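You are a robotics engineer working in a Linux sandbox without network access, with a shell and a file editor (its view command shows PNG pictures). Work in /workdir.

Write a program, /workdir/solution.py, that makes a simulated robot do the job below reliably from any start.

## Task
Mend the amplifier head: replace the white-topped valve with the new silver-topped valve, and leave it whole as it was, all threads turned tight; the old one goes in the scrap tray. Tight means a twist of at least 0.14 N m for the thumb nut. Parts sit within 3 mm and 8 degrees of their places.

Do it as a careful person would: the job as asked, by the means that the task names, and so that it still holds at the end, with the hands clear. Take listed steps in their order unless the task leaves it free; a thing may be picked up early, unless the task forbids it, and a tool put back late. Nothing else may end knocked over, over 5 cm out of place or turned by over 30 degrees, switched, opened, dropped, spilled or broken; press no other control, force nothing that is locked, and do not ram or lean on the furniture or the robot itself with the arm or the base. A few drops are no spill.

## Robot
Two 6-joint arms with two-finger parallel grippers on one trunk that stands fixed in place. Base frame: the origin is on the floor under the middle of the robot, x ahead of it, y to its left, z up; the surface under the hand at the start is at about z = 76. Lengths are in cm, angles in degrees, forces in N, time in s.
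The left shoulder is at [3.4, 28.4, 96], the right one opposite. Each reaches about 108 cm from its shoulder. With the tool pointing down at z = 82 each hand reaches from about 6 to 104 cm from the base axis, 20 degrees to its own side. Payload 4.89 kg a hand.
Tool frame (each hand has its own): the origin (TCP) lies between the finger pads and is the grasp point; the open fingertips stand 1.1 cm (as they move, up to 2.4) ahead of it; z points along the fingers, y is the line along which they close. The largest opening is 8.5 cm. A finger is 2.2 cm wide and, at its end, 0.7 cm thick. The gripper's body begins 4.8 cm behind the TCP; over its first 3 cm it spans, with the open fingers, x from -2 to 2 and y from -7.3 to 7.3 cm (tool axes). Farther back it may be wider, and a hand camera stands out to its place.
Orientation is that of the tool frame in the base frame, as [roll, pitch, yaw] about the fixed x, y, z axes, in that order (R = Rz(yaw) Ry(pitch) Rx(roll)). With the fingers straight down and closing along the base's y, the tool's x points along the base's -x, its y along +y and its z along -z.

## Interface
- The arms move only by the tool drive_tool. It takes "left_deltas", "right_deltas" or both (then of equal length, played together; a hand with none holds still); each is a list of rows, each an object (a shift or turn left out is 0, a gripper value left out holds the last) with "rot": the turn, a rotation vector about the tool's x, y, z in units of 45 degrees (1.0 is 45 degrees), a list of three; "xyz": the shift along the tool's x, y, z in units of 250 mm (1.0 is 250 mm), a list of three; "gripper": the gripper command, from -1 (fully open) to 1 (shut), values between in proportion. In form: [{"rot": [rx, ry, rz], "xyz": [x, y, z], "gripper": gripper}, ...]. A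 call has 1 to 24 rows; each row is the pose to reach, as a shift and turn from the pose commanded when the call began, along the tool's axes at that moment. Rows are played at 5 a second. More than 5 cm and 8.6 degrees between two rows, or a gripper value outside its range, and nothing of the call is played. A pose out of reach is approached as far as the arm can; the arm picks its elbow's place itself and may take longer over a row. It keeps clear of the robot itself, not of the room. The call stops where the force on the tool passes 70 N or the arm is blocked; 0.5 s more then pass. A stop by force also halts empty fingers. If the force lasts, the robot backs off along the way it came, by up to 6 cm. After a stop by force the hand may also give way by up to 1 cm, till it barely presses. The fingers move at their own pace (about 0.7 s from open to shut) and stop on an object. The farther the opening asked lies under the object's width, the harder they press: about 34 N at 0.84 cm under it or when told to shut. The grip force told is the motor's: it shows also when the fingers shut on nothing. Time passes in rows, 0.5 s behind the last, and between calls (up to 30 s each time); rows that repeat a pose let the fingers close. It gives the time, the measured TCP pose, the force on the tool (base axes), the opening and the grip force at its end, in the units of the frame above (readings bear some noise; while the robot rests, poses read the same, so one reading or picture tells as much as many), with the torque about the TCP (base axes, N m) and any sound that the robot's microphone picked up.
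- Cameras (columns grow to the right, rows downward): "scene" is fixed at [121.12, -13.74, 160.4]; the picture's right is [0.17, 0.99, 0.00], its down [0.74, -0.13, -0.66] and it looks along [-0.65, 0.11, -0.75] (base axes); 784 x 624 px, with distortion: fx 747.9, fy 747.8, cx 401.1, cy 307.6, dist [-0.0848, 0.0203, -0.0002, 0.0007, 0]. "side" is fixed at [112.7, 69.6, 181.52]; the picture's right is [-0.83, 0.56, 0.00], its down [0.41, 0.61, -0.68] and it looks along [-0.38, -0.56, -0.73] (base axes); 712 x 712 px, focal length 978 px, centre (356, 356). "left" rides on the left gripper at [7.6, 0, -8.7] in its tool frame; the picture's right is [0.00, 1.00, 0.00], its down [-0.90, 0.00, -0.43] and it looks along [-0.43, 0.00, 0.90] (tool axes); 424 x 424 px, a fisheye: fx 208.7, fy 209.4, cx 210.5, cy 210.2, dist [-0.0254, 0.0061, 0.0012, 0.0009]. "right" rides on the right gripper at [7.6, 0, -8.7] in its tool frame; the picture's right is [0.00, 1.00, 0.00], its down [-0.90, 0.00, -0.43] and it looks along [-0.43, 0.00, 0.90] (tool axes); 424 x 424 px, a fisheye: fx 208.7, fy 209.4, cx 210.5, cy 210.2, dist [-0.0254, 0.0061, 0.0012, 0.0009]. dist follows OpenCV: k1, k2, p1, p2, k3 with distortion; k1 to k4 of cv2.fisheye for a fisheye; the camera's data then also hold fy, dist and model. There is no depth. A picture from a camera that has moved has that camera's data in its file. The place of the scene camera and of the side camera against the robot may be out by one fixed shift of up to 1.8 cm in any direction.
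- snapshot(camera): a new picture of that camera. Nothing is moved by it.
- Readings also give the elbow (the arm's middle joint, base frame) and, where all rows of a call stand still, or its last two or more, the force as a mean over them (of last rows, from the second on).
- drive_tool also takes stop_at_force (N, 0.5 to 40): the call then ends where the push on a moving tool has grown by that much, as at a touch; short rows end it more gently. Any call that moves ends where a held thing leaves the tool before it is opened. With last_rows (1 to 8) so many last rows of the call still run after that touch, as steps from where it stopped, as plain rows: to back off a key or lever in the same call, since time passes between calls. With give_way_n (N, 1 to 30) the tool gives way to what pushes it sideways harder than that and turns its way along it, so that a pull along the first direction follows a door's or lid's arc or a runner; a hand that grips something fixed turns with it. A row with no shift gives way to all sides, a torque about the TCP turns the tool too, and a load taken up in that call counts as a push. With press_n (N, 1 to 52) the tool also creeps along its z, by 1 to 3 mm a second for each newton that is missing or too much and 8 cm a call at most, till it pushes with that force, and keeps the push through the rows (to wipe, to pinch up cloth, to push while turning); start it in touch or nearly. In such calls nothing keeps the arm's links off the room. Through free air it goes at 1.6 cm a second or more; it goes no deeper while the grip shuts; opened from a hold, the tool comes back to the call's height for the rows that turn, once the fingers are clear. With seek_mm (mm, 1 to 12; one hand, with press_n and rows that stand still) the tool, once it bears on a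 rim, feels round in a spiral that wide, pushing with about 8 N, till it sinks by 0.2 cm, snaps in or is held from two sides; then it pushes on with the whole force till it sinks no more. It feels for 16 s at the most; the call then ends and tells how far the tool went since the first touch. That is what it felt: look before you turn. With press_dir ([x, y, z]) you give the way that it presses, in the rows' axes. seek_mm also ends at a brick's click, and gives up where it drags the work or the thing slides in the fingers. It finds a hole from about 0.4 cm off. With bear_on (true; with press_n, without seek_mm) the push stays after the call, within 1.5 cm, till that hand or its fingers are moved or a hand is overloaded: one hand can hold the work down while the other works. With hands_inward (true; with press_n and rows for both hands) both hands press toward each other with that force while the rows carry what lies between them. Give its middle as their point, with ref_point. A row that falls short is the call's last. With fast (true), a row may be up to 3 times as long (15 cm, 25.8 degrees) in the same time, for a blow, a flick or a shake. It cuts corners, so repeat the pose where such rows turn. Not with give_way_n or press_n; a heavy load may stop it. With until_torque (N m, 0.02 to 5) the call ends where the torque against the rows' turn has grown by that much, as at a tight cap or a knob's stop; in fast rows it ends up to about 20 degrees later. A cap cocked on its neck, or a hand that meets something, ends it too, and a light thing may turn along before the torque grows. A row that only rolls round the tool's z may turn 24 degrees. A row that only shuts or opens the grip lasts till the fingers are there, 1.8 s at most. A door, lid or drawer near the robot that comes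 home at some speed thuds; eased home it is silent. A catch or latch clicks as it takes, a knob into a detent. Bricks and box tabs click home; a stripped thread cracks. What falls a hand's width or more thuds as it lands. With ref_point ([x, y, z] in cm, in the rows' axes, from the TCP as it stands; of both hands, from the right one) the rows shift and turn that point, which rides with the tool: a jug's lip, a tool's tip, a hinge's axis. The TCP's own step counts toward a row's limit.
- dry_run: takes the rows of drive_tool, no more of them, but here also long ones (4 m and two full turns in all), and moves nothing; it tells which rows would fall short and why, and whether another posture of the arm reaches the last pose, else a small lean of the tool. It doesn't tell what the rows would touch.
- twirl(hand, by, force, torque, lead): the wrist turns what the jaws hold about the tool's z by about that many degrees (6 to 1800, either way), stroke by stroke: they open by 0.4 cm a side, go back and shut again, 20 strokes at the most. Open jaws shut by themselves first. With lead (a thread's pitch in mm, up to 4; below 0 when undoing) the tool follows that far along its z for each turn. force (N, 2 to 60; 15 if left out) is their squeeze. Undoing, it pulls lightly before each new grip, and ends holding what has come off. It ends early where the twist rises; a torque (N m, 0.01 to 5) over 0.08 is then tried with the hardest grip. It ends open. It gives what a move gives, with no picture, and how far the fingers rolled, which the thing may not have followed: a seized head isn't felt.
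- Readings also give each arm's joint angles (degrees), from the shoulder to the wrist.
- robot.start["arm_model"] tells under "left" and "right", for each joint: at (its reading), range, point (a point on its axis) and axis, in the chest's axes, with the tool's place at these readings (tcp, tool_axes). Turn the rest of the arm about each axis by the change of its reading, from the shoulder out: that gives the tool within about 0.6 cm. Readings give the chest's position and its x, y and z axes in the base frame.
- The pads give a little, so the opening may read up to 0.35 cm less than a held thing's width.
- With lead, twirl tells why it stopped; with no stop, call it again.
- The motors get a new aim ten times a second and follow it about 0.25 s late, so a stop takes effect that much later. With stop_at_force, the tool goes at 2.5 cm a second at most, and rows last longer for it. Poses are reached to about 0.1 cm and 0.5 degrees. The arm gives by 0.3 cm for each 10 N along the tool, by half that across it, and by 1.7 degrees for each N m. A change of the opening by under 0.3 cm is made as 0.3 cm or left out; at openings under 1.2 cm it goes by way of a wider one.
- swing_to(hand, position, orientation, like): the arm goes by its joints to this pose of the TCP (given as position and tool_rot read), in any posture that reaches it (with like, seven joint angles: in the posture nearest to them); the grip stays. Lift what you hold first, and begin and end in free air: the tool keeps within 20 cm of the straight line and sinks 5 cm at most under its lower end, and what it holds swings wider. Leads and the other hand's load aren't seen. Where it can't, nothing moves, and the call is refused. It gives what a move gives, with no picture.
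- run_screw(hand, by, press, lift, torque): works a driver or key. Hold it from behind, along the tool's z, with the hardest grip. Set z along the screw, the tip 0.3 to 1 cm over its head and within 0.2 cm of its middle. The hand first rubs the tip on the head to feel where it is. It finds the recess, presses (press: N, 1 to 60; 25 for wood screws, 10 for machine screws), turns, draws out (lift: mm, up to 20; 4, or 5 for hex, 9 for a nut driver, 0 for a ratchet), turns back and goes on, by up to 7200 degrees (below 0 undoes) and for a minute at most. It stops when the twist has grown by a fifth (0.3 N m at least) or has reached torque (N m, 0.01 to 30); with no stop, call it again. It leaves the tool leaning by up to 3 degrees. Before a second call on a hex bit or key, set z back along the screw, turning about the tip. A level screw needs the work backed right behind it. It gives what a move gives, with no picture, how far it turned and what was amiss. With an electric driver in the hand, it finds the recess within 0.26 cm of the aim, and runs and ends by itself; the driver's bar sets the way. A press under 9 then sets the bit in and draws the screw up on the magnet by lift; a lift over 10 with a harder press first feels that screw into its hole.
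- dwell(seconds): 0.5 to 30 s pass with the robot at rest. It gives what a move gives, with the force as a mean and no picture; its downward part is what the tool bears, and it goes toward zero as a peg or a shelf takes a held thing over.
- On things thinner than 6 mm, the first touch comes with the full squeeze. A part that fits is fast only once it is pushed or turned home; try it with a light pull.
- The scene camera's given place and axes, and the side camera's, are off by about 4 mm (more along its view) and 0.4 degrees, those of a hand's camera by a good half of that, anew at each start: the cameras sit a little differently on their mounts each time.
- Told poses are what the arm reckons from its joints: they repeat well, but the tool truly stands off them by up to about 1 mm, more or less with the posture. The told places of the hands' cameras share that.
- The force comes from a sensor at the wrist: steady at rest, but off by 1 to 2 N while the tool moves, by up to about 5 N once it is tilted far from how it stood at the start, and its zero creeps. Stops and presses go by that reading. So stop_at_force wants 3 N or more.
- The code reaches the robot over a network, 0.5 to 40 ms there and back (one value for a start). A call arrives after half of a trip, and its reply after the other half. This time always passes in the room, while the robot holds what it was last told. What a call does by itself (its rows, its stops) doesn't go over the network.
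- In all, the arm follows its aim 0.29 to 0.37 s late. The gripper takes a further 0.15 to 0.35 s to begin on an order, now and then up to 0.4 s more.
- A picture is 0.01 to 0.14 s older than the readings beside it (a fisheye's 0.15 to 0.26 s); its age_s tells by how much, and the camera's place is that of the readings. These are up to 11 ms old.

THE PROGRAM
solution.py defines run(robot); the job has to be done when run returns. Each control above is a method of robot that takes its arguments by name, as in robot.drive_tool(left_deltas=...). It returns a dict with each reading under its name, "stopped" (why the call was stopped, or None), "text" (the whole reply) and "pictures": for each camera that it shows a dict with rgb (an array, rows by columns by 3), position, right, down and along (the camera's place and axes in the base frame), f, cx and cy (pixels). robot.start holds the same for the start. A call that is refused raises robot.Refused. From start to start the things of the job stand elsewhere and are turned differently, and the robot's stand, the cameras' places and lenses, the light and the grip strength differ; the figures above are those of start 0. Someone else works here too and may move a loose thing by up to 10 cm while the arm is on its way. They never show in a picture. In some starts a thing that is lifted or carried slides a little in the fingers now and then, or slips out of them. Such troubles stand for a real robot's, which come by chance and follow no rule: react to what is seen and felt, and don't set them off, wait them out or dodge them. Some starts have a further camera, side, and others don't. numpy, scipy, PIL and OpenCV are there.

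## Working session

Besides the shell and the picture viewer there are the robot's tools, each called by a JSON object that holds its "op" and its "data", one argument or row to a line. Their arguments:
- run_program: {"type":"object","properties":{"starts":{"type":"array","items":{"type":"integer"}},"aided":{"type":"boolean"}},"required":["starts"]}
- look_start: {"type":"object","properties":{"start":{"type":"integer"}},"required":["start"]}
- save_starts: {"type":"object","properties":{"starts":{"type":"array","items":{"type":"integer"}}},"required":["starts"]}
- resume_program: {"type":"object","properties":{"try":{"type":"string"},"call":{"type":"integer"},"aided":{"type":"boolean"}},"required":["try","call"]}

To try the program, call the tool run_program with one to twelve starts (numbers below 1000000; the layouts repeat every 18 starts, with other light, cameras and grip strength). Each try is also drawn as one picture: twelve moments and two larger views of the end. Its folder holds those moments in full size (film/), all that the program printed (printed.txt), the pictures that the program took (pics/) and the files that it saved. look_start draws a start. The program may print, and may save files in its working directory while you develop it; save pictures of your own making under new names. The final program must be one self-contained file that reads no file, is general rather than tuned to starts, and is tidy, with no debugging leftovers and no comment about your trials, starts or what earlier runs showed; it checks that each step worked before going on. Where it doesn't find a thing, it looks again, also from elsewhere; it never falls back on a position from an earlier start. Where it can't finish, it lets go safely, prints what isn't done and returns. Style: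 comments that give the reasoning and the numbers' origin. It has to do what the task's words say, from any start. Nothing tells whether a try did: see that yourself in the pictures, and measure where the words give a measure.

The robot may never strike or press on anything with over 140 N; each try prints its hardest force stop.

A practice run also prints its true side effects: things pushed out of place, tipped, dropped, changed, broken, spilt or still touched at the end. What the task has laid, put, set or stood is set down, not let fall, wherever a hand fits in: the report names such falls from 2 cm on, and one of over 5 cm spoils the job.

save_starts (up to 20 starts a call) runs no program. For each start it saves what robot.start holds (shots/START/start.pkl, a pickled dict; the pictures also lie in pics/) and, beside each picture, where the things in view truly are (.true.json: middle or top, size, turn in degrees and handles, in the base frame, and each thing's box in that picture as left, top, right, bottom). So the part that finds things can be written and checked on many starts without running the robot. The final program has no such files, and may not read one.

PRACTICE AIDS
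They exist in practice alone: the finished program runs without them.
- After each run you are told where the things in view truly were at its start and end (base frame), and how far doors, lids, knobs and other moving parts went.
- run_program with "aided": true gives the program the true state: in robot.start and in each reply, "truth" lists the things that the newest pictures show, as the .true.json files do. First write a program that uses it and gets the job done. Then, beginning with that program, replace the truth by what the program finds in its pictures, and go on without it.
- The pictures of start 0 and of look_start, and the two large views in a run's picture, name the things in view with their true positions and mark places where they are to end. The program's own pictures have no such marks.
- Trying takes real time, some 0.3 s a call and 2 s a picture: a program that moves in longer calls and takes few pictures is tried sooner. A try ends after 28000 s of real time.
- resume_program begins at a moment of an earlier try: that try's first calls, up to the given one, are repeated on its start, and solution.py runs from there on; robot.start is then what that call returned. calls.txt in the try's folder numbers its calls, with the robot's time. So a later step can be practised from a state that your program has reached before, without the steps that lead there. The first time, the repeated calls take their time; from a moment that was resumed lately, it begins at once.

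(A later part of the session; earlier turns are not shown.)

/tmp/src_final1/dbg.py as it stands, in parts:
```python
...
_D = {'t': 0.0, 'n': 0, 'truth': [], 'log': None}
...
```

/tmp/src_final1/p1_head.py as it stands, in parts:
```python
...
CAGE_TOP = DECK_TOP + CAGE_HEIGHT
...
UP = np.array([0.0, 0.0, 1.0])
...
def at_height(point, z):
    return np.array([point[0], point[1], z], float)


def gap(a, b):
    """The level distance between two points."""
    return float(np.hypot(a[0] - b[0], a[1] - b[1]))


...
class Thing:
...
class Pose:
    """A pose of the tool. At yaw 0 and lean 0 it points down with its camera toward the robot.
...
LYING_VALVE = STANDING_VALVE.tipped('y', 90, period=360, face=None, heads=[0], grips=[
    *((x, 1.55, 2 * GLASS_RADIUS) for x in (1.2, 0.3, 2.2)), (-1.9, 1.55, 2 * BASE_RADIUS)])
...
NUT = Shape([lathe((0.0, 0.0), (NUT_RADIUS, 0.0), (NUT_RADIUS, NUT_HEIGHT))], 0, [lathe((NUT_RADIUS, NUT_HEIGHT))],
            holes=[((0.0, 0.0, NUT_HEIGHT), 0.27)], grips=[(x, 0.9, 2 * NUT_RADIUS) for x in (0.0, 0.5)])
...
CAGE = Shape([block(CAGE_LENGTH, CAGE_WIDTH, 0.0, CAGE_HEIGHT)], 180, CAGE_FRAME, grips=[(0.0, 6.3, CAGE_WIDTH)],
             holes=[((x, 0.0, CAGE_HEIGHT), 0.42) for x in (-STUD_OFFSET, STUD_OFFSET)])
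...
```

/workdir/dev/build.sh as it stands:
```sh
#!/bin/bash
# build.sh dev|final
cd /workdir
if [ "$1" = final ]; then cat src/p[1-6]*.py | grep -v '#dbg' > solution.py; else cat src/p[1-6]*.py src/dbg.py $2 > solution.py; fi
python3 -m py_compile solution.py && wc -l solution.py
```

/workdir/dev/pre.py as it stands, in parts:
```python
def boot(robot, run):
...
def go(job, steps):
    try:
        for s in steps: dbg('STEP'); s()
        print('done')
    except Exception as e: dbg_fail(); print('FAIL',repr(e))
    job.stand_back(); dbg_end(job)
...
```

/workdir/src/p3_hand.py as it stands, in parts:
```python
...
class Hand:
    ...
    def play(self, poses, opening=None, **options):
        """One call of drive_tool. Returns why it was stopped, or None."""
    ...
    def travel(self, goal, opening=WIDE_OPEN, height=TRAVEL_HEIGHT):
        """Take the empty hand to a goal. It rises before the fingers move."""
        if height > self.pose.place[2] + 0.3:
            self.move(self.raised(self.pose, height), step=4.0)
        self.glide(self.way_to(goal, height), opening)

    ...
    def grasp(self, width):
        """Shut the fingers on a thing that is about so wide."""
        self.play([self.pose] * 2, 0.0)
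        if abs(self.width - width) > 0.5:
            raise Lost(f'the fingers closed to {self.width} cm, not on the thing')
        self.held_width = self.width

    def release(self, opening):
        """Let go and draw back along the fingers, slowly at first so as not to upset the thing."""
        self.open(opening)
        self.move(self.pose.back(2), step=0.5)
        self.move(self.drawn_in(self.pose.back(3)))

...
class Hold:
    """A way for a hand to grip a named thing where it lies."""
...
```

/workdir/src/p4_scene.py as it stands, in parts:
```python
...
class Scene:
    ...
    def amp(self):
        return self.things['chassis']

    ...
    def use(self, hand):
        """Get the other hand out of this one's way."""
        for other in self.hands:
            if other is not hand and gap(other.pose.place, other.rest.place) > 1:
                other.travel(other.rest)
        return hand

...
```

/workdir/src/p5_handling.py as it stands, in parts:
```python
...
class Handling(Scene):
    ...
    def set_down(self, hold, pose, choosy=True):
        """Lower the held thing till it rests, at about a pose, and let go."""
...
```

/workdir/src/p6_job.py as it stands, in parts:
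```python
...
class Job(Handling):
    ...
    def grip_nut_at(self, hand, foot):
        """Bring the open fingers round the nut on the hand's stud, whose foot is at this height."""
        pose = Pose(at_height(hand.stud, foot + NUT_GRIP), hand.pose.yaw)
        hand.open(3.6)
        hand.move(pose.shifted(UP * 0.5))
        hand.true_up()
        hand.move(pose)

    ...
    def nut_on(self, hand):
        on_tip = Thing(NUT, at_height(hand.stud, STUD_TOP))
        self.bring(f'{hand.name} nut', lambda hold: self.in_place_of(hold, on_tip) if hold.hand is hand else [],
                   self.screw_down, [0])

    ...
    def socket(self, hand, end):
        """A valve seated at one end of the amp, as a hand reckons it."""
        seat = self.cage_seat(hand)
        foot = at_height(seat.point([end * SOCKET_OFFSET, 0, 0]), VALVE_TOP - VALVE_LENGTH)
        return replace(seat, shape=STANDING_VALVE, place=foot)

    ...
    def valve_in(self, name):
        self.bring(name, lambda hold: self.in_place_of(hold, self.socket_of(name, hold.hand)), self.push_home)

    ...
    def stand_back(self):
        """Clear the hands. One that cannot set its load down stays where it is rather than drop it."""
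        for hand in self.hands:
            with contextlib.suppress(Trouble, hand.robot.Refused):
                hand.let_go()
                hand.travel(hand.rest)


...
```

```bash
cd /workdir && cat > dev/y7.py <<'EOF'
def run(robot):
    job = boot(robot, '061_start141')
    T = job.things
    T['cage'] = Thing(CAGE, np.array([86, 4.5, 76.]), 89.78)
    for h in job.hands:
        t = T[f'{h.name} transformer']; T[f'{h.name} nut'] = Thing(NUT, at_height(t.place, t.top), job.amp.yaw)
    T['kept valve'] = job.socket(job.left, 1)
    job.right.heard = 'pop'
    hold = Hold(job.left, 'new valve', Thing(LYING_VALVE, np.array([69.04, 18.36, 76.]), 76.49), Pose(np.array([68.59, 16.51, 79.14]), 76.49), 3.2)
    job.left.held_width = 3.13
    job.last_seen['new valve'] = hold.thing
    go(job, [lambda: job.set_down(hold, Pose(np.array([69.21, 29.59, 79.14]), 15.36)), lambda: job.valve_in('new valve'), job.cage_on,
             lambda: job.nut_on(job.left), lambda: job.nut_on(job.right)])
EOF
cat dev/pre.py dev/y7.py > /tmp/extra.py; dev/build.sh dev /tmp/extra.py; sed -n 230,245p runs/061_start141/calls.txt | tr '\n' ';'
```

```text
1803 solution.py
230 530.9 s drive_tool;231 530.9 s dry_run;232 534.6 s drive_tool;233 535.7 s drive_tool;234 535.7 s snapshot;235 537.4 s drive_tool;236 538.4 s drive_tool;237 541.7 s drive_tool;238 543.4 s drive_tool;239 545.2 s drive_tool;240 546.3 s drive_tool;241 548.8 s drive_tool;242 549.6 s drive_tool;243 550.7 s drive_tool;244 552.7 s drive_tool;245 553.6 s drive_tool;
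```

{"op": "resume_program", "data": {
  "try": "061_start141",
  "call": 241,
  "aided": false
}}

```text
start 141: the program ran to its end; ended at 1216 s after 254 calls; force stops 0; side effects: none; picture: runs/062_start141/film.png
truly, at the start (base frame, cm): valve cage middle [73.5, -5.0, 85.0], turned -90.0 degrees; silver-topped valve middle [73.5, -2.8, 84.2], turned -90.0 degrees; silver-topped valve middle [68.9, 18.4, 77.5], turned 158.0 degrees; thumb nut middle [73.5, 0.4, 89.5], turned -90.0 degrees; thumb nut middle [73.5, -10.4, 89.5], turned -90.0 degrees; white-topped valve middle [73.5, -7.2, 84.2], turned -90.0 degrees; scrap top [73.4, -30.2, 76.4], turned -91.0 degrees; scrap tray middle [73.4, -30.2, 77.4], turned -91.0 degrees; cross screwdriver middle [90.0, -31.0, 77.5], turned -82.0 degrees; amp head middle [72.8, -5.0, 83.1], turned -90.0 degrees
truly, at the end (base frame, cm): valve cage middle [73.4, -5.0, 85.0], turned -90.0 degrees; silver-topped valve middle [73.5, -2.8, 84.2], turned -90.0 degrees; silver-topped valve middle [73.5, -7.2, 84.2], turned 134.0 degrees; thumb nut middle [73.5, 0.4, 89.5], turned -51.0 degrees; thumb nut middle [73.5, -10.4, 89.5], turned -67.0 degrees; white-topped valve middle [73.7, -30.8, 78.0], turned -6.0 degrees; scrap top [73.4, -30.2, 76.4], turned -91.0 degrees; scrap tray middle [73.4, -30.2, 77.4], turned -91.0 degrees
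truly, parts that move: amp tone knob turns from 0 (shut) to 300 (open) degrees: 150 at the start, 150 to 150 on the way, 150 at the end; amp volume knob turns from 0 (shut) to 300 (open) degrees: 0 at the start, 0 to 0 on the way, 0 at the end; amp gain knob turns from 0 (shut) to 300 (open) degrees: 90 at the start, 90 to 90 on the way, 90 at the end
done
```

```bash
cd /workdir && dev/lg 062_start141 170 | sed -n 1,24p; grep -m8 "stop_at" runs/062_start141/log.txt | cut -c1-170; dev/build.sh dev
```

```text
*0 [0] STEP
*2 [551] set down [0.02 0.01 5.  ]
*2 [551] carry new valve left [69.23 29.6  84.14] -> [78.78 13.94 79.14] -163.51 0.00 lowest max 86.20 27
*8 [566] set down [-0.03 -0.02  4.97]
*11 [570] STEP
*17 [581] take new valve [76.95 13.4  76.  ] -163.51 -> [79.19 13.16 76.  ] 8.32 0.36 left 16.49 0
*17 [581] again new valve the new valve is not where it was
*21 [588] find new valve ((LYING_VALVE [86.7   7.39 84.  ] 271.67 0.49) (LYING_VALVE [81.42 13.72 76.  ] 193.80 0.74) (STANDING_VALVE [83.02 14.95 76.  ] 0.00 0.72) (STAN
*27 [599] confirm ((LYING_VALVE [81.49 13.73 76.  ] 193.70 0.77) (STANDING_VALVE [83.19 15.33 76.  ] 0.00 0.46))
*31 [607] take new valve [81.49 13.73 76.  ] -166.30 -> [81.34 13.66 76.  ] -166.14 0.78 left 13.70 0
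*35 [615] carry new valve left [80.17 13.37 79.16] -> [86.61 17.44 79.16] -46.30 0.00 lowest max 81.20 10
*40 [626] set down [-0.04 -0.08  0.04]
*49 [642] take new valve [87.43 16.58 76.  ] -226.30 -> [87.41 16.23 76.  ] -226.72 0.76 left 133.70 45.00
*53 [649] carry new valve left [85.81 17.93 78.69] -> [87.81 17.55 82.34] -106.30 -45.00 lowest max 85.41 38
*59 [668] set down [ 0.04 -0.04 -0.05]
*66 [677] find new valve ((LYING_VALVE [76.58  7.21 86.15] 193.88 0.48) (STANDING_VALVE [87.58 16.44 76.  ] 0.00 0.87))
*74 [702] confirm ((LYING_VALVE [86.52 17.29 76.  ] 101.04 0.00) (STANDING_VALVE [87.57 16.43 76.  ] 0.00 0.88))
*78 [708] take new valve [87.57 16.43 76.  ] -360.00 -> [87.53 16.43 76.  ] -360.00 0.91 left -0.00 0
*82 [716] carry new valve left [87.53 16.43 83.21] -> [73.41 -7.42 87.41] 89.55 0.00 lowest max 83.70 40
*88 [734] valve touch [0.04 0.03 0.11]
!89 [737] l 10x [73.45 -7.39 87.52] 90 -0 err [ 0.01  0.07 -0.14] o=None w=2.75 gf=44.5 f=[-4.1, 5.0, 29.2] m=-0.03 press_n=29.00 heard=snap 
*89 [737] valve pushed [ 0.05  0.1  -0.03] snap
*93 [743] STEP
*99 [752] take cage [86.   4.5 76. ] 89.78 -> [86.1   4.34 76.  ] 89.63 0.89 left -90.22 0
 1 [550] l 4x [69.21 29.59 82.64] 15 0 err [0.02 0.02 1.51] o=None w=3.13 gf=43.6 f=[0.9, -1.7, 0.7] m=-0.01 stop_at_force=6.00 stopped in row 3 (left hand)=the force on 
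 2 [551] l 24x [69.22 29.6  79.46] 15 0 err [0.01 0.   4.68] o=None w=3.13 gf=43.7 f=[1.2, -1.5, 1.2] m=-0.01 stop_at_force=3.50 stopped in row 3 (left hand)=the force on
 7 [565] l 14x [78.78 13.94 82.64] -164 0 err [-0.03 -0.01  1.47] o=None w=3.13 gf=43.6 f=[1.2, -1.2, 1.3] m=0.02 stop_at_force=6.00 stopped in row 13 (left hand)=the for
 8 [566] l 24x [78.77 13.94 79.33] -164 0 err [-0.02 -0.02  4.78] o=None w=3.13 gf=44.2 f=[0.7, -0.8, 1.6] m=0.01 stop_at_force=3.50 stopped in row 3 (left hand)=the forc
 34 [613] l 13x [80.17 13.37 79.16] 14 0 err [ 0.02 -0.05  0.06] o=None w=4.43 gf=0.0 f=[0.1, -1.2, 0.2] m=0.01 stop_at_force=6.00  
 39 [622] l 4x [86.61 17.44 82.66] -46 0 err [-0.04 -0.1   0.04] o=None w=2.83 gf=44.3 f=[-0.2, -0.4, -0.3] m=0.02 stop_at_force=6.00  
 40 [626] l 24x [86.61 17.44 77.94] -46 0 err [-0.04 -0.08  1.26] o=None w=2.83 gf=43.4 f=[0.2, -0.8, 0.7] m=-0.01 stop_at_force=3.50 stopped in row 21 (left hand)=the fo
 52 [648] l 13x [85.81 17.93 78.69] 133 45 err [ 0.02 -0.05  0.08] o=None w=4.47 gf=0.0 f=[0.4, -3.2, -0.1] m=0.15 stop_at_force=6.00  
1758 solution.py
```

{"op": "run_program", "data": {
  "starts": [144,145,146,147,148,149,150,151,152,153,154,159],
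  "aided": false
}}

```text
start 144: the program ran to its end; ended at 1076 s after 436 calls; force stops 0; side effects: none; picture: runs/063_start144/film.png
truly, at the start (base frame, cm): valve cage middle [73.5, 0.0, 85.0], turned -90.0 degrees; silver-topped valve middle [73.5, 2.2, 84.2], turned -90.0 degrees; silver-topped valve middle [75.7, 27.8, 77.5], turned -65.0 degrees; thumb nut middle [73.5, 5.4, 89.5], turned -90.0 degrees; thumb nut middle [73.5, -5.4, 89.5], turned -90.0 degrees; white-topped valve middle [73.5, -2.2, 84.2], turned -90.0 degrees; scrap top [73.6, -27.0, 76.4], turned -98.0 degrees; valve holder middle [74.7, 22.4, 77.0], turned -80.0 degrees
truly, at the end (base frame, cm): valve cage middle [73.5, 0.0, 85.0], turned -90.0 degrees; silver-topped valve middle [73.5, 2.2, 84.2], turned -90.0 degrees; silver-topped valve middle [73.5, -2.2, 84.2], turned -96.0 degrees; thumb nut middle [73.5, 5.4, 89.5], turned -6.0 degrees; thumb nut middle [73.5, -5.4, 89.5], turned 163.0 degrees; white-topped valve middle [74.3, -27.5, 77.9], turned -6.0 degrees; scrap top [73.6, -27.0, 76.4], turned -98.0 degrees
Done: the new valve is home, the old one is in the tray, and both nuts are tight.

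start 145: the program ran to its end; ended at 1057 s after 413 calls; force stops 0; side effects: none; picture: runs/063_start145/film.png
truly, at the start (base frame, cm): valve cage middle [83.5, 5.0, 85.0], turned -90.0 degrees; silver-topped valve middle [83.5, 7.2, 84.2], turned -90.0 degrees; silver-topped valve middle [70.3, 24.6, 77.6], turned -163.0 degrees; thumb nut middle [83.5, 10.4, 89.5], turned -90.0 degrees; thumb nut middle [83.5, -0.4, 89.5], turned -90.0 degrees; white-topped valve middle [83.5, 2.8, 84.2], turned -90.0 degrees; scrap top [83.7, -19.8, 76.4], turned -55.0 degrees
truly, at the end (base frame, cm): valve cage middle [83.4, 4.9, 85.0], turned -90.0 degrees; silver-topped valve middle [83.5, 7.2, 84.2], turned -90.0 degrees; silver-topped valve middle [83.5, 2.8, 84.2], turned -37.0 degrees; thumb nut middle [83.5, 10.4, 89.5], turned -52.0 degrees; thumb nut middle [83.5, -0.4, 89.5], turned -126.0 degrees; white-topped valve middle [83.3, -20.6, 77.9], turned -160.0 degrees; scrap top [83.7, -19.8, 76.4], turned -55.0 degrees
Done: the new valve is home, the old one is in the tray, and both nuts are tight.

start 146: the program ran to its end; ended at 1028 s after 413 calls; force stops 0; side effects: none; picture: runs/063_start146/film.png
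truly, at the start (base frame, cm): valve cage middle [78.5, -5.0, 85.0], turned -90.0 degrees; silver-topped valve middle [78.5, -2.8, 84.2], turned -90.0 degrees; silver-topped valve middle [73.7, 17.5, 77.5], turned -52.0 degrees; thumb nut middle [78.5, 0.4, 89.5], turned -90.0 degrees; thumb nut middle [78.5, -10.4, 89.5], turned -90.0 degrees; white-topped valve middle [78.5, -7.2, 84.2], turned -90.0 degrees; scrap top [79.1, -32.6, 76.4], turned -128.0 degrees; valve holder middle [67.4, 20.8, 77.0], turned -76.0 degrees; scrap tray middle [79.1, -32.6, 77.4], turned -128.0 degrees; amp head middle [77.8, -5.0, 83.1], turned -90.0 degrees
truly, at the end (base frame, cm): valve cage middle [78.5, -5.0, 85.0], turned -90.0 degrees; silver-topped valve middle [78.5, -2.8, 84.2], turned -90.0 degrees; silver-topped valve middle [78.5, -7.2, 84.2], turned 145.0 degrees; thumb nut middle [78.5, 0.4, 89.5], turned -70.0 degrees; thumb nut middle [78.5, -10.4, 89.5], turned -128.0 degrees; white-topped valve middle [79.4, -33.7, 78.0], turned -140.0 degrees; scrap top [79.1, -32.6, 76.4], turned -128.0 degrees
truly, parts that move: polisher switch turns from -24 (shut) to 24 (open) degrees: -24 at the start, -24 to -24 on the way, -24 at the end
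Done: the new valve is home, the old one is in the tray, and both nuts are tight.

start 147: the program ran to its end; ended at 1030 s after 415 calls; force stops 0; side effects: none; picture: runs/063_start147/film.png
truly, at the start (base frame, cm): valve cage middle [68.5, -5.0, 85.0], turned -90.0 degrees; silver-topped valve middle [68.5, -2.8, 84.2], turned -90.0 degrees; silver-topped valve middle [69.5, 27.1, 77.6], turned 137.0 degrees; thumb nut middle [68.5, 0.4, 89.5], turned -90.0 degrees; thumb nut middle [68.5, -10.4, 89.5], turned -90.0 degrees; white-topped valve middle [68.5, -7.2, 84.2], turned -90.0 degrees; scrap top [71.0, -32.4, 76.4], turned -73.0 degrees
truly, at the end (base frame, cm): valve cage middle [68.5, -5.0, 85.0], turned -90.0 degrees; silver-topped valve middle [68.5, -2.8, 84.2], turned -90.0 degrees; silver-topped valve middle [68.5, -7.2, 84.2], turned -5.0 degrees; thumb nut middle [68.5, 0.4, 89.5], turned -65.0 degrees; thumb nut middle [68.5, -10.4, 89.5], turned -127.0 degrees; white-topped valve middle [71.3, -32.9, 78.0], turned -7.0 degrees; scrap top [71.0, -32.4, 76.4], turned -73.0 degrees; scrap tray middle [71.0, -32.4, 77.4], turned -73.0 degrees
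Done: the new valve is home, the old one is in the tray, and both nuts are tight.

start 148: the program ran to its end; ended at 1101 s after 433 calls; force stops 0; side effects: none; picture: runs/063_start148/film.png
truly, at the start (base frame, cm): valve cage middle [53.5, 0.0, 85.0], turned -90.0 degrees; silver-topped valve middle [53.5, 2.2, 84.2], turned -90.0 degrees; silver-topped valve middle [58.0, 30.4, 77.6], turned -127.0 degrees; thumb nut middle [53.5, 5.4, 89.5], turned -90.0 degrees; thumb nut middle [53.5, -5.4, 89.5], turned -90.0 degrees; white-topped valve middle [53.5, -2.2, 84.2], turned -90.0 degrees; scrap top [48.2, -28.1, 76.4], turned -63.0 degrees; buffing cloth middle [75.3, 37.8, 76.3], its own corners [[64.6, 47.5, 76.3], [65.4, 27.8, 76.3], [85.3, 28.5, 76.3], [84.5, 48.2, 76.3]], 100% lying open; valve holder middle [54.0, 23.5, 77.0], turned -90.0 degrees; amp head middle [52.8, 0.0, 83.1], turned -90.0 degrees; scrap tray middle [48.2, -28.1, 77.4], turned -63.0 degrees; cross screwdriver middle [70.0, -26.0, 77.5], turned -82.0 degrees; guitar pick middle [68.1, 60.8, 76.1], turned 60.0 degrees; flat screwdriver middle [75.5, -26.0, 77.5], turned -86.0 degrees; sanding block middle [72.0, -3.0, 77.3], turned -20.0 degrees
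truly, at the end (base frame, cm): valve cage middle [53.5, 0.1, 85.0], turned -90.0 degrees; silver-topped valve middle [53.5, 2.2, 84.2], turned -90.0 degrees; silver-topped valve middle [53.5, -2.2, 84.2], turned 66.0 degrees; thumb nut middle [53.5, 5.4, 89.5], turned -49.0 degrees; thumb nut middle [53.5, -5.4, 89.5], turned -116.0 degrees; white-topped valve middle [48.7, -28.4, 78.0], turned 14.0 degrees; scrap top [48.2, -28.1, 76.4], turned -63.0 degrees; scrap tray middle [48.2, -28.1, 77.4], turned -63.0 degrees; valve holder middle [54.0, 23.5, 77.0], turned -90.0 degrees; guitar pick middle [68.1, 60.8, 76.1], turned 60.0 degrees; buffing cloth middle [75.3, 37.8, 76.3], its own corners [[64.6, 47.5, 76.3], [65.4, 27.8, 76.3], [85.3, 28.5, 76.3], [84.5, 48.2, 76.3]], 100% lying open; cross screwdriver middle [70.0, -26.0, 77.5], turned -82.0 degrees
Done: the new valve is home, the old one is in the tray, and both nuts are tight.

start 149: the program ran to its end; ended at 1091 s after 399 calls; force stops 0; side effects: none; picture: runs/063_start149/film.png
truly, at the start (base frame, cm): valve cage middle [73.5, 0.0, 85.0], turned -90.0 degrees; silver-topped valve middle [73.5, 2.2, 84.2], turned -90.0 degrees; silver-topped valve middle [74.0, 32.5, 77.5], turned -36.0 degrees; thumb nut middle [73.5, 5.4, 89.5], turned -90.0 degrees; thumb nut middle [73.5, -5.4, 89.5], turned -90.0 degrees; white-topped valve middle [73.5, -2.2, 84.2], turned -90.0 degrees; scrap top [66.3, -24.6, 76.4], turned -115.0 degrees; scrap tray middle [66.3, -24.6, 77.4], turned -115.0 degrees; amp head middle [72.8, 0.0, 83.1], turned -90.0 degrees
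truly, at the end (base frame, cm): valve cage middle [73.5, 0.0, 85.0], turned -90.0 degrees; silver-topped valve middle [73.5, 2.2, 84.2], turned -90.0 degrees; silver-topped valve middle [73.5, -2.2, 84.2], turned -38.0 degrees; thumb nut middle [73.5, 5.4, 89.5], turned -49.0 degrees; thumb nut middle [73.5, -5.4, 89.5], turned -102.0 degrees; white-topped valve middle [65.3, -24.6, 77.9], turned 156.0 degrees; scrap top [66.3, -24.6, 76.4], turned -115.0 degrees; scrap tray middle [66.3, -24.6, 77.4], turned -115.0 degrees
Done: the new valve is home, the old one is in the tray, and both nuts are tight.

start 150: the program ran to its end; ended at 1076 s after 442 calls; force stops 0; side effects: none; picture: runs/063_start150/film.png
truly, at the start (base frame, cm): valve cage middle [63.5, 0.0, 85.0], turned -90.0 degrees; silver-topped valve middle [63.5, 2.2, 84.2], turned -90.0 degrees; silver-topped valve middle [70.0, 29.0, 77.6], turned -145.0 degrees; thumb nut middle [63.5, 5.4, 89.5], turned -90.0 degrees; thumb nut middle [63.5, -5.4, 89.5], turned -90.0 degrees; white-topped valve middle [63.5, -2.2, 84.2], turned -90.0 degrees; scrap top [55.8, -26.4, 76.4], turned -74.0 degrees; scrap tray middle [55.8, -26.4, 77.4], turned -74.0 degrees; amp head middle [62.8, 0.0, 83.1], turned -90.0 degrees; valve holder middle [64.0, 23.5, 77.0], turned -90.0 degrees
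truly, at the end (base frame, cm): valve cage middle [63.5, 0.0, 85.0], turned -90.0 degrees; silver-topped valve middle [63.5, 2.2, 84.2], turned -90.0 degrees; silver-topped valve middle [63.5, -2.2, 84.2], turned 172.0 degrees; thumb nut middle [63.5, 5.4, 89.5], turned -139.0 degrees; thumb nut middle [63.5, -5.4, 89.5], turned 173.0 degrees; white-topped valve middle [55.6, -26.0, 78.0], turned 36.0 degrees; scrap top [55.8, -26.4, 76.4], turned -74.0 degrees; scrap tray middle [55.8, -26.4, 77.4], turned -74.0 degrees; valve holder middle [64.0, 23.5, 77.0], turned -90.0 degrees
Done: the new valve is home, the old one is in the tray, and both nuts are tight.

start 151: the program ran to its end; ended at 1030 s after 428 calls; force stops 0; side effects: none; picture: runs/063_start151/film.png
truly, at the start (base frame, cm): valve cage middle [63.5, 0.0, 85.0], turned -90.0 degrees; silver-topped valve middle [63.5, 2.2, 84.2], turned -90.0 degrees; silver-topped valve middle [53.4, 23.0, 77.5], turned 172.0 degrees; thumb nut middle [63.5, 5.4, 89.5], turned -90.0 degrees; thumb nut middle [63.5, -5.4, 89.5], turned -90.0 degrees; white-topped valve middle [63.5, -2.2, 84.2], turned -90.0 degrees; scrap top [69.6, -28.9, 76.4], turned -87.0 degrees; scrap tray middle [69.6, -28.9, 77.4], turned -87.0 degrees; valve holder middle [59.8, 26.5, 77.0], turned -95.0 degrees; cross screwdriver middle [80.0, -26.0, 77.5], turned -82.0 degrees; amp head middle [62.8, 0.0, 83.1], turned -90.0 degrees; flat screwdriver middle [85.5, -26.0, 77.5], turned -86.0 degrees; pliers middle [93.8, -28.0, 76.8], turned 85.0 degrees
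truly, at the end (base frame, cm): valve cage middle [63.5, 0.0, 85.0], turned -90.0 degrees; silver-topped valve middle [63.5, 2.2, 84.2], turned -90.0 degrees; silver-topped valve middle [63.5, -2.2, 84.2], turned 36.0 degrees; thumb nut middle [63.5, 5.4, 89.5], turned -53.0 degrees; thumb nut middle [63.5, -5.4, 89.5], turned 148.0 degrees; white-topped valve middle [69.4, -28.0, 78.0], turned 145.0 degrees; scrap top [69.6, -28.9, 76.4], turned -87.0 degrees; valve holder middle [59.8, 26.5, 77.0], turned -95.0 degrees; scrap tray middle [69.6, -28.9, 77.4], turned -87.0 degrees
truly, parts that move: polisher switch turns from -24 (shut) to 24 (open) degrees: -24 at the start, -24 to -24 on the way, -24 at the end
Done: the new valve is home, the old one is in the tray, and both nuts are tight.

start 152: the program ran to its end; ended at 1020 s after 414 calls; force stops 0; side effects: none; picture: runs/063_start152/film.png
truly, at the start (base frame, cm): valve cage middle [78.5, -5.0, 85.0], turned -90.0 degrees; silver-topped valve middle [78.5, -2.8, 84.2], turned -90.0 degrees; silver-topped valve middle [70.6, 14.4, 77.6], turned 157.0 degrees; thumb nut middle [78.5, 0.4, 89.5], turned -90.0 degrees; thumb nut middle [78.5, -10.4, 89.5], turned -90.0 degrees; white-topped valve middle [78.5, -7.2, 84.2], turned -90.0 degrees; scrap top [77.0, -31.3, 76.4], turned -71.0 degrees; valve holder middle [79.0, 18.5, 77.0], turned -90.0 degrees; amp head middle [77.8, -5.0, 83.1], turned -90.0 degrees
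truly, at the end (base frame, cm): valve cage middle [78.5, -5.1, 85.0], turned -90.0 degrees; silver-topped valve middle [78.5, -2.8, 84.2], turned -90.0 degrees; silver-topped valve middle [78.5, -7.2, 84.2], turned -39.0 degrees; thumb nut middle [78.5, 0.4, 89.5], turned -62.0 degrees; thumb nut middle [78.5, -10.4, 89.5], turned -126.0 degrees; white-topped valve middle [78.1, -31.7, 77.9], turned 10.0 degrees; scrap top [77.0, -31.3, 76.4], turned -71.0 degrees
Done: the new valve is home, the old one is in the tray, and both nuts are tight.

start 153: the program ran to its end; ended at 1137 s after 449 calls; force stops 0; side effects: none; picture: runs/063_start153/film.png
truly, at the start (base frame, cm): valve cage middle [78.5, -5.0, 85.0], turned -90.0 degrees; silver-topped valve middle [78.5, -2.8, 84.2], turned -90.0 degrees; silver-topped valve middle [84.1, 20.7, 77.6], turned -179.0 degrees; thumb nut middle [78.5, 0.4, 89.5], turned -90.0 degrees; thumb nut middle [78.5, -10.4, 89.5], turned -90.0 degrees; white-topped valve middle [78.5, -7.2, 84.2], turned -90.0 degrees; scrap top [82.9, -27.8, 76.4], turned -88.0 degrees; amp head middle [77.8, -5.0, 83.1], turned -90.0 degrees; valve holder middle [76.7, 15.4, 77.0], turned -110.0 degrees; scrap tray middle [82.9, -27.8, 77.4], turned -88.0 degrees
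truly, at the end (base frame, cm): valve cage middle [78.6, -5.0, 85.0], turned -90.0 degrees; silver-topped valve middle [78.5, -2.8, 84.2], turned -90.0 degrees; silver-topped valve middle [78.5, -7.2, 84.2], turned -1.0 degrees; thumb nut middle [78.5, 0.4, 89.5], turned -3.0 degrees; thumb nut middle [78.5, -10.4, 89.5], turned -123.0 degrees; white-topped valve middle [83.0, -28.1, 78.0], turned -84.0 degrees; scrap top [82.9, -27.8, 76.4], turned -88.0 degrees
truly, parts that move: polisher switch turns from -24 (shut) to 24 (open) degrees: -24 at the start, -24 to -24 on the way, -24 at the end
Done: the new valve is home, the old one is in the tray, and both nuts are tight.

start 154: the program ran to its end; ended at 1029 s after 433 calls; force stops 0; side effects: none; picture: runs/063_start154/film.png
truly, at the start (base frame, cm): valve cage middle [78.5, 5.0, 85.0], turned -90.0 degrees; silver-topped valve middle [78.5, 7.2, 84.2], turned -90.0 degrees; silver-topped valve middle [80.9, 25.4, 77.5], turned -171.0 degrees; thumb nut middle [78.5, 10.4, 89.5], turned -90.0 degrees; thumb nut middle [78.5, -0.4, 89.5], turned -90.0 degrees; white-topped valve middle [78.5, 2.8, 84.2], turned -90.0 degrees; scrap top [75.5, -22.1, 76.4], turned -87.0 degrees; scrap tray middle [75.5, -22.1, 77.4], turned -87.0 degrees; valve holder middle [76.4, 31.1, 77.0], turned -105.0 degrees
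truly, at the end (base frame, cm): valve cage middle [78.4, 5.0, 85.0], turned -90.0 degrees; silver-topped valve middle [78.5, 7.2, 84.2], turned -90.0 degrees; silver-topped valve middle [78.5, 2.8, 84.2], turned 131.0 degrees; thumb nut middle [78.5, 10.4, 89.5], turned -139.0 degrees; thumb nut middle [78.5, -0.4, 89.5], turned 173.0 degrees; white-topped valve middle [76.5, -22.2, 77.9], turned -5.0 degrees; scrap top [75.5, -22.1, 76.4], turned -87.0 degrees
Done: the new valve is home, the old one is in the tray, and both nuts are tight.

start 159: the program ran to its end; ended at 1073 s after 443 calls; force stops 0; side effects: none; picture: runs/063_start159/film.png
truly, at the start (base frame, cm): valve cage middle [73.5, -5.0, 85.0], turned -90.0 degrees; silver-topped valve middle [73.5, -2.8, 84.2], turned -90.0 degrees; silver-topped valve middle [68.9, 18.4, 77.5], turned 158.0 degrees; thumb nut middle [73.5, 0.4, 89.5], turned -90.0 degrees; thumb nut middle [73.5, -10.4, 89.5], turned -90.0 degrees; white-topped valve middle [73.5, -7.2, 84.2], turned -90.0 degrees; scrap top [73.4, -30.1, 76.4], turned -91.0 degrees; valve holder middle [74.7, 21.6, 77.0], turned -83.0 degrees
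truly, at the end (base frame, cm): valve cage middle [73.5, -5.0, 85.0], turned -90.0 degrees; silver-topped valve middle [73.5, -2.8, 84.2], turned -90.0 degrees; silver-topped valve middle [73.5, -7.2, 84.2], turned 93.0 degrees; thumb nut middle [73.5, 0.4, 89.5], turned -4.0 degrees; thumb nut middle [73.5, -10.4, 89.5], turned -179.0 degrees; white-topped valve middle [73.5, -30.7, 78.0], turned -33.0 degrees; scrap top [73.4, -30.1, 76.4], turned -91.0 degrees; scrap tray middle [73.4, -30.1, 77.4], turned -91.0 degrees
Done: the new valve is home, the old one is in the tray, and both nuts are tight.
```

```bash
cd /workdir && grep -n "LOST\|again \|nudge\|dry run says" runs/063_start1*/log.txt | grep -v seek_mm | cut -c1-170; echo; for s in 144 149 153; do grep "torque=0.22\|nut done" runs/063_start$s/log.txt | cut -c1-330; done; cat runs/057_start113/printed.txt | cut -c1-600
```

```text
runs/063_start150/log.txt:427:*376 [879] again right nut the right nut is not where it was
runs/063_start151/log.txt:409:*362 [830] again right nut the right nut is not where it was
runs/063_start153/log.txt:337:*298 [652] again cage the cage is not where it was

!346 [779] l [73.51  5.37 92.12] o=None w=3.16 gf=0.1 f=[-0.3, -0.1, -0.1] m=-0.01 torque=0.22 by=280 fingers rolled=280.00 strokes=3 
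!372 [881] l [73.42  5.42 91.64] o=None w=3.16 gf=0.1 f=[0.4, -0.2, 0.3] m=0.02 torque=0.22 by=900 fingers rolled=446.00 strokes=5 the twist at the wrist rose to the torque asked for
!373 [893] l [73.42  5.42 91.64] o=None w=3.16 gf=0.0 f=[0.0, -0.4, 0.0] m=0.0 torque=0.22 by=900 fingers rolled=1.00 strokes=2 the twist at the wrist rose to the torque asked for
*380 [905] nut done True 0.02
!399 [953] r [73.49 -5.41 92.1 ] o=None w=3.23 gf=0.1 f=[-0.5, -0.6, 0.4] m=-0.01 torque=0.22 by=280 fingers rolled=280.00 strokes=3 
!425 [1045] r [73.54 -5.44 91.66] o=None w=3.16 gf=0.0 f=[-0.7, -0.8, 0.1] m=0.0 torque=0.22 by=900 fingers rolled=319.00 strokes=4 the twist at the wrist rose to the torque asked for
!426 [1057] r [73.53 -5.43 91.65] o=None w=3.16 gf=0.0 f=[-1.0, -1.1, 0.6] m=0.01 torque=0.22 by=900 fingers rolled=1.00 strokes=2 the twist at the wrist rose to the torque asked for
*432 [1069] nut done True -0.02
!308 [784] l [73.53  5.37 92.14] o=None w=3.15 gf=0.1 f=[0.8, -0.5, -0.6] m=0.01 torque=0.22 by=280 fingers rolled=280.00 strokes=3 
!334 [886] l [73.47  5.39 91.55] o=None w=3.15 gf=0.0 f=[-0.3, -0.2, -0.3] m=0.01 torque=0.22 by=900 fingers rolled=447.00 strokes=5 the twist at the wrist rose to the torque asked for
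!335 [898] l [73.46  5.39 91.55] o=None w=3.15 gf=0.0 f=[0.3, -0.3, -0.5] m=0.0 torque=0.22 by=900 fingers rolled=1.00 strokes=2 the twist at the wrist rose to the torque asked for
*342 [909] nut done True 0.01
!361 [958] r [73.5  -5.49 92.13] o=None w=3.15 gf=0.0 f=[0.0, 0.7, 0.0] m=-0.03 torque=0.22 by=280 fingers rolled=280.00 strokes=3 
!387 [1061] r [73.49 -5.51 91.65] o=None w=3.25 gf=0.0 f=[-0.1, 0.3, -0.6] m=-0.03 torque=0.22 by=900 fingers rolled=438.00 strokes=5 the twist at the wrist rose to the torque asked for
!388 [1073] r [73.48 -5.51 91.64] o=None w=3.15 gf=0.0 f=[-0.3, 0.8, 0.0] m=-0.04 torque=0.22 by=900 fingers rolled=0.00 strokes=2 the twist at the wrist rose to the torque asked for
*395 [1084] nut done True 0.00
!358 [823] l [78.47  0.38 92.11] o=None w=3.17 gf=0.0 f=[-0.4, 0.9, 0.3] m=-0.03 torque=0.22 by=280 fingers rolled=280.00 strokes=3 
!384 [913] l [78.48  0.45 91.7 ] o=None w=3.17 gf=0.1 f=[-0.5, 0.4, 0.3] m=-0.02 torque=0.22 by=900 fingers rolled=310.00 strokes=4 the twist at the wrist rose to the torque asked for
!385 [925] l [78.48  0.43 91.69] o=None w=3.17 gf=0.1 f=[-0.5, 1.3, 0.2] m=-0.02 torque=0.22 by=900 fingers rolled=1.00 strokes=2 the twist at the wrist rose to the torque asked for
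*391 [938] nut done True 0.01
!411 [1015] r [ 78.48 -10.39  92.08] o=None w=3.17 gf=0.1 f=[-0.2, -0.6, 0.5] m=-0.02 torque=0.22 by=280 fingers rolled=280.00 strokes=3 
!437 [1107] r [ 78.47 -10.35  91.56] o=None w=3.17 gf=0.0 f=[-0.6, -0.1, 0.8] m=-0.01 torque=0.22 by=900 fingers rolled=317.00 strokes=4 the twist at the wrist rose to the torque asked for
!438 [1119] r [ 78.48 -10.36  91.56] o=None w=3.17 gf=0.0 f=[-1.0, -0.4, 0.9] m=-0.01 torque=0.22 by=900 fingers rolled=1.00 strokes=2 the twist at the wrist rose to the torque asked for
*445 [1131] nut done True 0.00
left way -1 before [-60.0]
[(0.28, [-60.0]), (0.23, [-60.0]), (0.25, [-61.0]), (0.3, [-61.0]), (0.24, [-61.0]), (0.2, [-62.0]), (0.2, [-62.0]), (0.26, [-62.0])]
right way 1 before [-123.0]
[(-0.13, [-123.0]), (-0.17, [-122.0]), (-0.18, [-122.0]), (-0.16, [-122.0]), (-0.12, [-121.0]), (-0.06, [-121.0]), (-0.17, [-121.0]), (-0.2, [-121.0])]
```

```bash
cd /workdir && cat > dev/y8.py <<'EOF'
def run(robot):
    job = boot(robot, '063_start149')
    def yaw(h):
        robot.snapshot(camera='scene')
        return [t['yaw'] for t in _D['truth'] if t['name'].startswith('thumb') and gap(t['centre'], h.stud) < 1]
    for h in (job.left, job.right):
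        job.use(h).travel(Pose(h.stud + UP * 6), 3.6); job.grip_nut_at(h, CAGE_TOP)
        m0 = h.reply[h.name + '_moment'][2]
        h.grasp(2.2); m1 = h.reply[h.name + '_moment'][2]; y0 = yaw(h)
        out = []
        for k in range(9):
            h.play([replace(h.pose, yaw=h.pose.yaw + 2.0)])
            out.append(round(h.reply[h.name + '_moment'][2] - m0, 2))
        print(h.name, 'zero', m0, 'gripped', m1, y0, out, yaw(h)); h.release(3.6)
    job.stand_back()
EOF
cat dev/pre.py dev/y8.py > /tmp/extra.py; dev/build.sh dev /tmp/extra.py; tail -2 runs/063_start149/calls.txt; grep -n "STEP undo the left" runs/063_start149/log.txt
```

```text
1805 solution.py
398 1089.7 s drive_tool
399 1090.7 s drive_tool
76:*64 [112] STEP undo the left nut
```

{"op": "resume_program", "data": {
  "try": "063_start149",
  "call": 399,
  "aided": true
}}

```text
start 149: the program ran to its end; ended at 1141 s after 41 calls; force stops 0; side effects: none; picture: runs/064_start149/film.png
truly, at the start (base frame, cm): valve cage middle [73.5, 0.0, 85.0], turned -90.0 degrees; silver-topped valve middle [73.5, 2.2, 84.2], turned -90.0 degrees; silver-topped valve middle [74.0, 32.5, 77.5], turned -36.0 degrees; thumb nut middle [73.5, 5.4, 89.5], turned -90.0 degrees; thumb nut middle [73.5, -5.4, 89.5], turned -90.0 degrees; white-topped valve middle [73.5, -2.2, 84.2], turned -90.0 degrees; scrap top [66.3, -24.6, 76.4], turned -115.0 degrees; scrap tray middle [66.3, -24.6, 77.4], turned -115.0 degrees; amp head middle [72.8, 0.0, 83.1], turned -90.0 degrees
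truly, at the end (base frame, cm): valve cage middle [73.5, 0.0, 85.0], turned -90.0 degrees; silver-topped valve middle [73.5, 2.2, 84.2], turned -90.0 degrees; silver-topped valve middle [73.5, -2.2, 84.2], turned -38.0 degrees; thumb nut middle [73.5, 5.4, 89.5], turned -49.0 degrees; thumb nut middle [73.5, -5.4, 89.5], turned -97.0 degrees; white-topped valve middle [65.3, -24.6, 77.9], turned 156.0 degrees; scrap top [66.3, -24.6, 76.4], turned -115.0 degrees; scrap tray middle [66.3, -24.6, 77.4], turned -115.0 degrees
left zero 0.06 gripped 0.06 [-49.0] [-0.12, -0.17, -0.14, -0.1, -0.06, -0.08, 0.02, -0.02, -0.19] [-49.0]
right zero -0.03 gripped -0.01 [-102.0] [-0.04, -0.01, 0.06, -0.01, -0.15, -0.24, -0.38, -0.25, -0.34] [-98.0]
```

{"op": "resume_program", "data": {
  "try": "063_start149",
  "call": 3,
  "aided": true
}}

```text
start 149: the program ran to its end; ended at 58 s after 42 calls; force stops 0; side effects: none; picture: runs/065_start149/film.png
truly, at the start (base frame, cm): valve cage middle [73.5, 0.0, 85.0], turned -90.0 degrees; silver-topped valve middle [73.5, 2.2, 84.2], turned -90.0 degrees; silver-topped valve middle [74.0, 32.5, 77.5], turned -36.0 degrees; thumb nut middle [73.5, 5.4, 89.5], turned -90.0 degrees; thumb nut middle [73.5, -5.4, 89.5], turned -90.0 degrees; white-topped valve middle [73.5, -2.2, 84.2], turned -90.0 degrees; scrap top [66.3, -24.6, 76.4], turned -115.0 degrees; scrap tray middle [66.3, -24.6, 77.4], turned -115.0 degrees; amp head middle [72.8, 0.0, 83.1], turned -90.0 degrees
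truly, at the end (base frame, cm): valve cage middle [73.5, 0.0, 85.0], turned -90.0 degrees; silver-topped valve middle [73.5, 2.2, 84.2], turned -90.0 degrees; silver-topped valve middle [74.0, 32.5, 77.5], turned -36.0 degrees; thumb nut middle [73.5, 5.4, 89.6], turned -72.0 degrees; thumb nut middle [73.5, -5.4, 89.6], turned -72.0 degrees; white-topped valve middle [73.5, -2.2, 84.2], turned -90.0 degrees; scrap top [66.3, -24.6, 76.4], turned -115.0 degrees; scrap tray middle [66.3, -24.6, 77.4], turned -115.0 degrees
left zero 0.02 gripped 0.04 [-90.0] [-0.08, -0.07, -0.06, -0.05, -0.04, -0.03, -0.03, -0.03, -0.04] [-72.0]
right zero 0.01 gripped 0.0 [-90.0] [-0.09, -0.07, -0.04, -0.03, -0.06, -0.03, -0.03, -0.04, -0.04] [-72.0]
```

```bash
cd /workdir && ls -la . src dev && cat dev/build.sh && dev/build.sh final && cp solution.py /tmp/final2.py && cp -r src /tmp/src_final2 && wc solution.py && python -m py_compile solution.py && grep -n "dbg" solution.py | head; awk 'length>120' solution.py | wc -l
```

```text
.:
total 132
drwxr-xr-x  10 agent agent  4096 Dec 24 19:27 .
drwxr-xr-x  22 root  root   4096 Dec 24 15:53 ..
drwxr-xr-x   2 agent agent  4096 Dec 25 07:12 __pycache__
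drwxr-xr-x   2 agent agent  4096 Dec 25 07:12 dev
drwxr-xr-x   2 agent agent  4096 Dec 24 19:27 old1
drwxr-xr-x   2 agent agent  4096 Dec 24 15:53 pics
drwxr-xr-x 185 agent agent  4096 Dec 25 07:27 runs
drwxr-xr-x  20 agent agent  4096 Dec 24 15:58 shots
-rw-r--r--   1 agent agent 93304 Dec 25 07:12 solution.py
drwxr-xr-x   2 agent agent  4096 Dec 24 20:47 src
drwxr-xr-x   3 agent agent  4096 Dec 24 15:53 start0

dev:
total 7032
drwxr-xr-x  2 agent agent    4096 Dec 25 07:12 .
drwxr-xr-x 10 agent agent    4096 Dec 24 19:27 ..
-rwxr-xr-x  1 agent agent     233 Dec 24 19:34 build.sh
-rw-r--r--  1 agent agent 1045618 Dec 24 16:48 c1.png
-rw-r--r--  1 agent agent 1480246 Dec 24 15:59 c2.png
-rw-r--r--  1 agent agent    1137 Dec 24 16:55 cam.py
-rw-r--r--  1 agent agent     433 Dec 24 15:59 crop.py
-rw-r--r--  1 agent agent     982 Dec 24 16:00 e1.py
-rw-r--r--  1 agent agent     918 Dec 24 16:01 e2.py
-rw-r--r--  1 agent agent    2170 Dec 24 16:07 e3.py
-rw-r--r--  1 agent agent    1792 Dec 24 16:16 e4.py
-rw-r--r--  1 agent agent    2430 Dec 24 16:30 e5.py
-rw-r--r--  1 agent agent    3187 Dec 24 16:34 e6.py
-rw-r--r--  1 agent agent    2552 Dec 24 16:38 e7.py
-rw-r--r--  1 agent agent     984 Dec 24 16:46 e8.py
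-rw-r--r--  1 agent agent    1404 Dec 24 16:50 e9.py
-rwxr-xr-x  1 agent agent      84 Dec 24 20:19 lg
-rw-r--r--  1 agent agent    2853 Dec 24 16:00 lib0.py
-rw-r--r--  1 agent agent     761 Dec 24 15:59 ls.py
-rw-r--r--  1 agent agent 1434096 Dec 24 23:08 m1.png
-rw-r--r--  1 agent agent 3056102 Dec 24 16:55 m2.png
-rw-r--r--  1 agent agent     492 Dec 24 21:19 maps.py
-rw-r--r--  1 agent agent     613 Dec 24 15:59 mont.py
-rw-r--r--  1 agent agent    2149 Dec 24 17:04 mounts.pkl
-rw-r--r--  1 agent agent     605 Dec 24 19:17 nutdata.py
-rw-r--r--  1 agent agent     473 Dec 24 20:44 off.py
-rw-r--r--  1 agent agent    1613 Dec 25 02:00 pre.py
-rw-r--r--  1 agent agent     803 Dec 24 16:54 sheet.py
-rwxr-xr-x  1 agent agent     151 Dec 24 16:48 short.sh
-rw-r--r--  1 agent agent     157 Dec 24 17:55 sub.py
-rw-r--r--  1 agent agent    1758 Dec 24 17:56 vt.py
-rw-r--r--  1 agent agent     472 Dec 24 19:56 x1.py
-rw-r--r--  1 agent agent     239 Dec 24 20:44 x2.py
-rw-r--r--  1 agent agent     929 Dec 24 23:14 x3.py
-rw-r--r--  1 agent agent    2435 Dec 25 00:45 x4.py
-rw-r--r--  1 agent agent    2191 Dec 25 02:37 x5.py
-rw-r--r--  1 agent agent    1363 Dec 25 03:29 x6.py
-rw-r--r--  1 agent agent     882 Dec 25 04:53 x7.py
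-rw-r--r--  1 agent agent    1404 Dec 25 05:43 y1.py
-rw-r--r--  1 agent agent    1813 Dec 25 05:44 y2.py
-rw-r--r--  1 agent agent     713 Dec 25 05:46 y3.py
-rw-r--r--  1 agent agent     850 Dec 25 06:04 y4.py
-rw-r--r--  1 agent agent     762 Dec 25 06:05 y5.py
-rw-r--r--  1 agent agent    1229 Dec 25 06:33 y6.py
-rw-r--r--  1 agent agent     777 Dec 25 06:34 y7.py
-rw-r--r--  1 agent agent     734 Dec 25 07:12 y8.py

src:
total 116
drwxr-xr-x  2 agent agent  4096 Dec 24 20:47 .
drwxr-xr-x 10 agent agent  4096 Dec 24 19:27 ..
-rw-r--r--  1 agent agent  4172 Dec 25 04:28 dbg.py
-rw-r--r--  1 agent agent  9682 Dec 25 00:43 p1_head.py
-rw-r--r--  1 agent agent 16433 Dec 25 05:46 p2_vision.py
-rw-r--r--  1 agent agent 13592 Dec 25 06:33 p3_hand.py
-rw-r--r--  1 agent agent 12839 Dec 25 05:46 p4_scene.py
-rw-r--r--  1 agent agent 18406 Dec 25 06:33 p5_handling.py
-rw-r--r--  1 agent agent 15833 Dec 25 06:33 p6_job.py
#!/bin/bash
# build.sh dev|final
cd /workdir
if [ "$1" = final ]; then cat src/p[1-6]*.py | grep -v '#dbg' > solution.py; else cat src/p[1-6]*.py src/dbg.py $2 > solution.py; fi
python3 -m py_compile solution.py && wc -l solution.py
1656 solution.py
 1656 10089 83951 solution.py
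0
```

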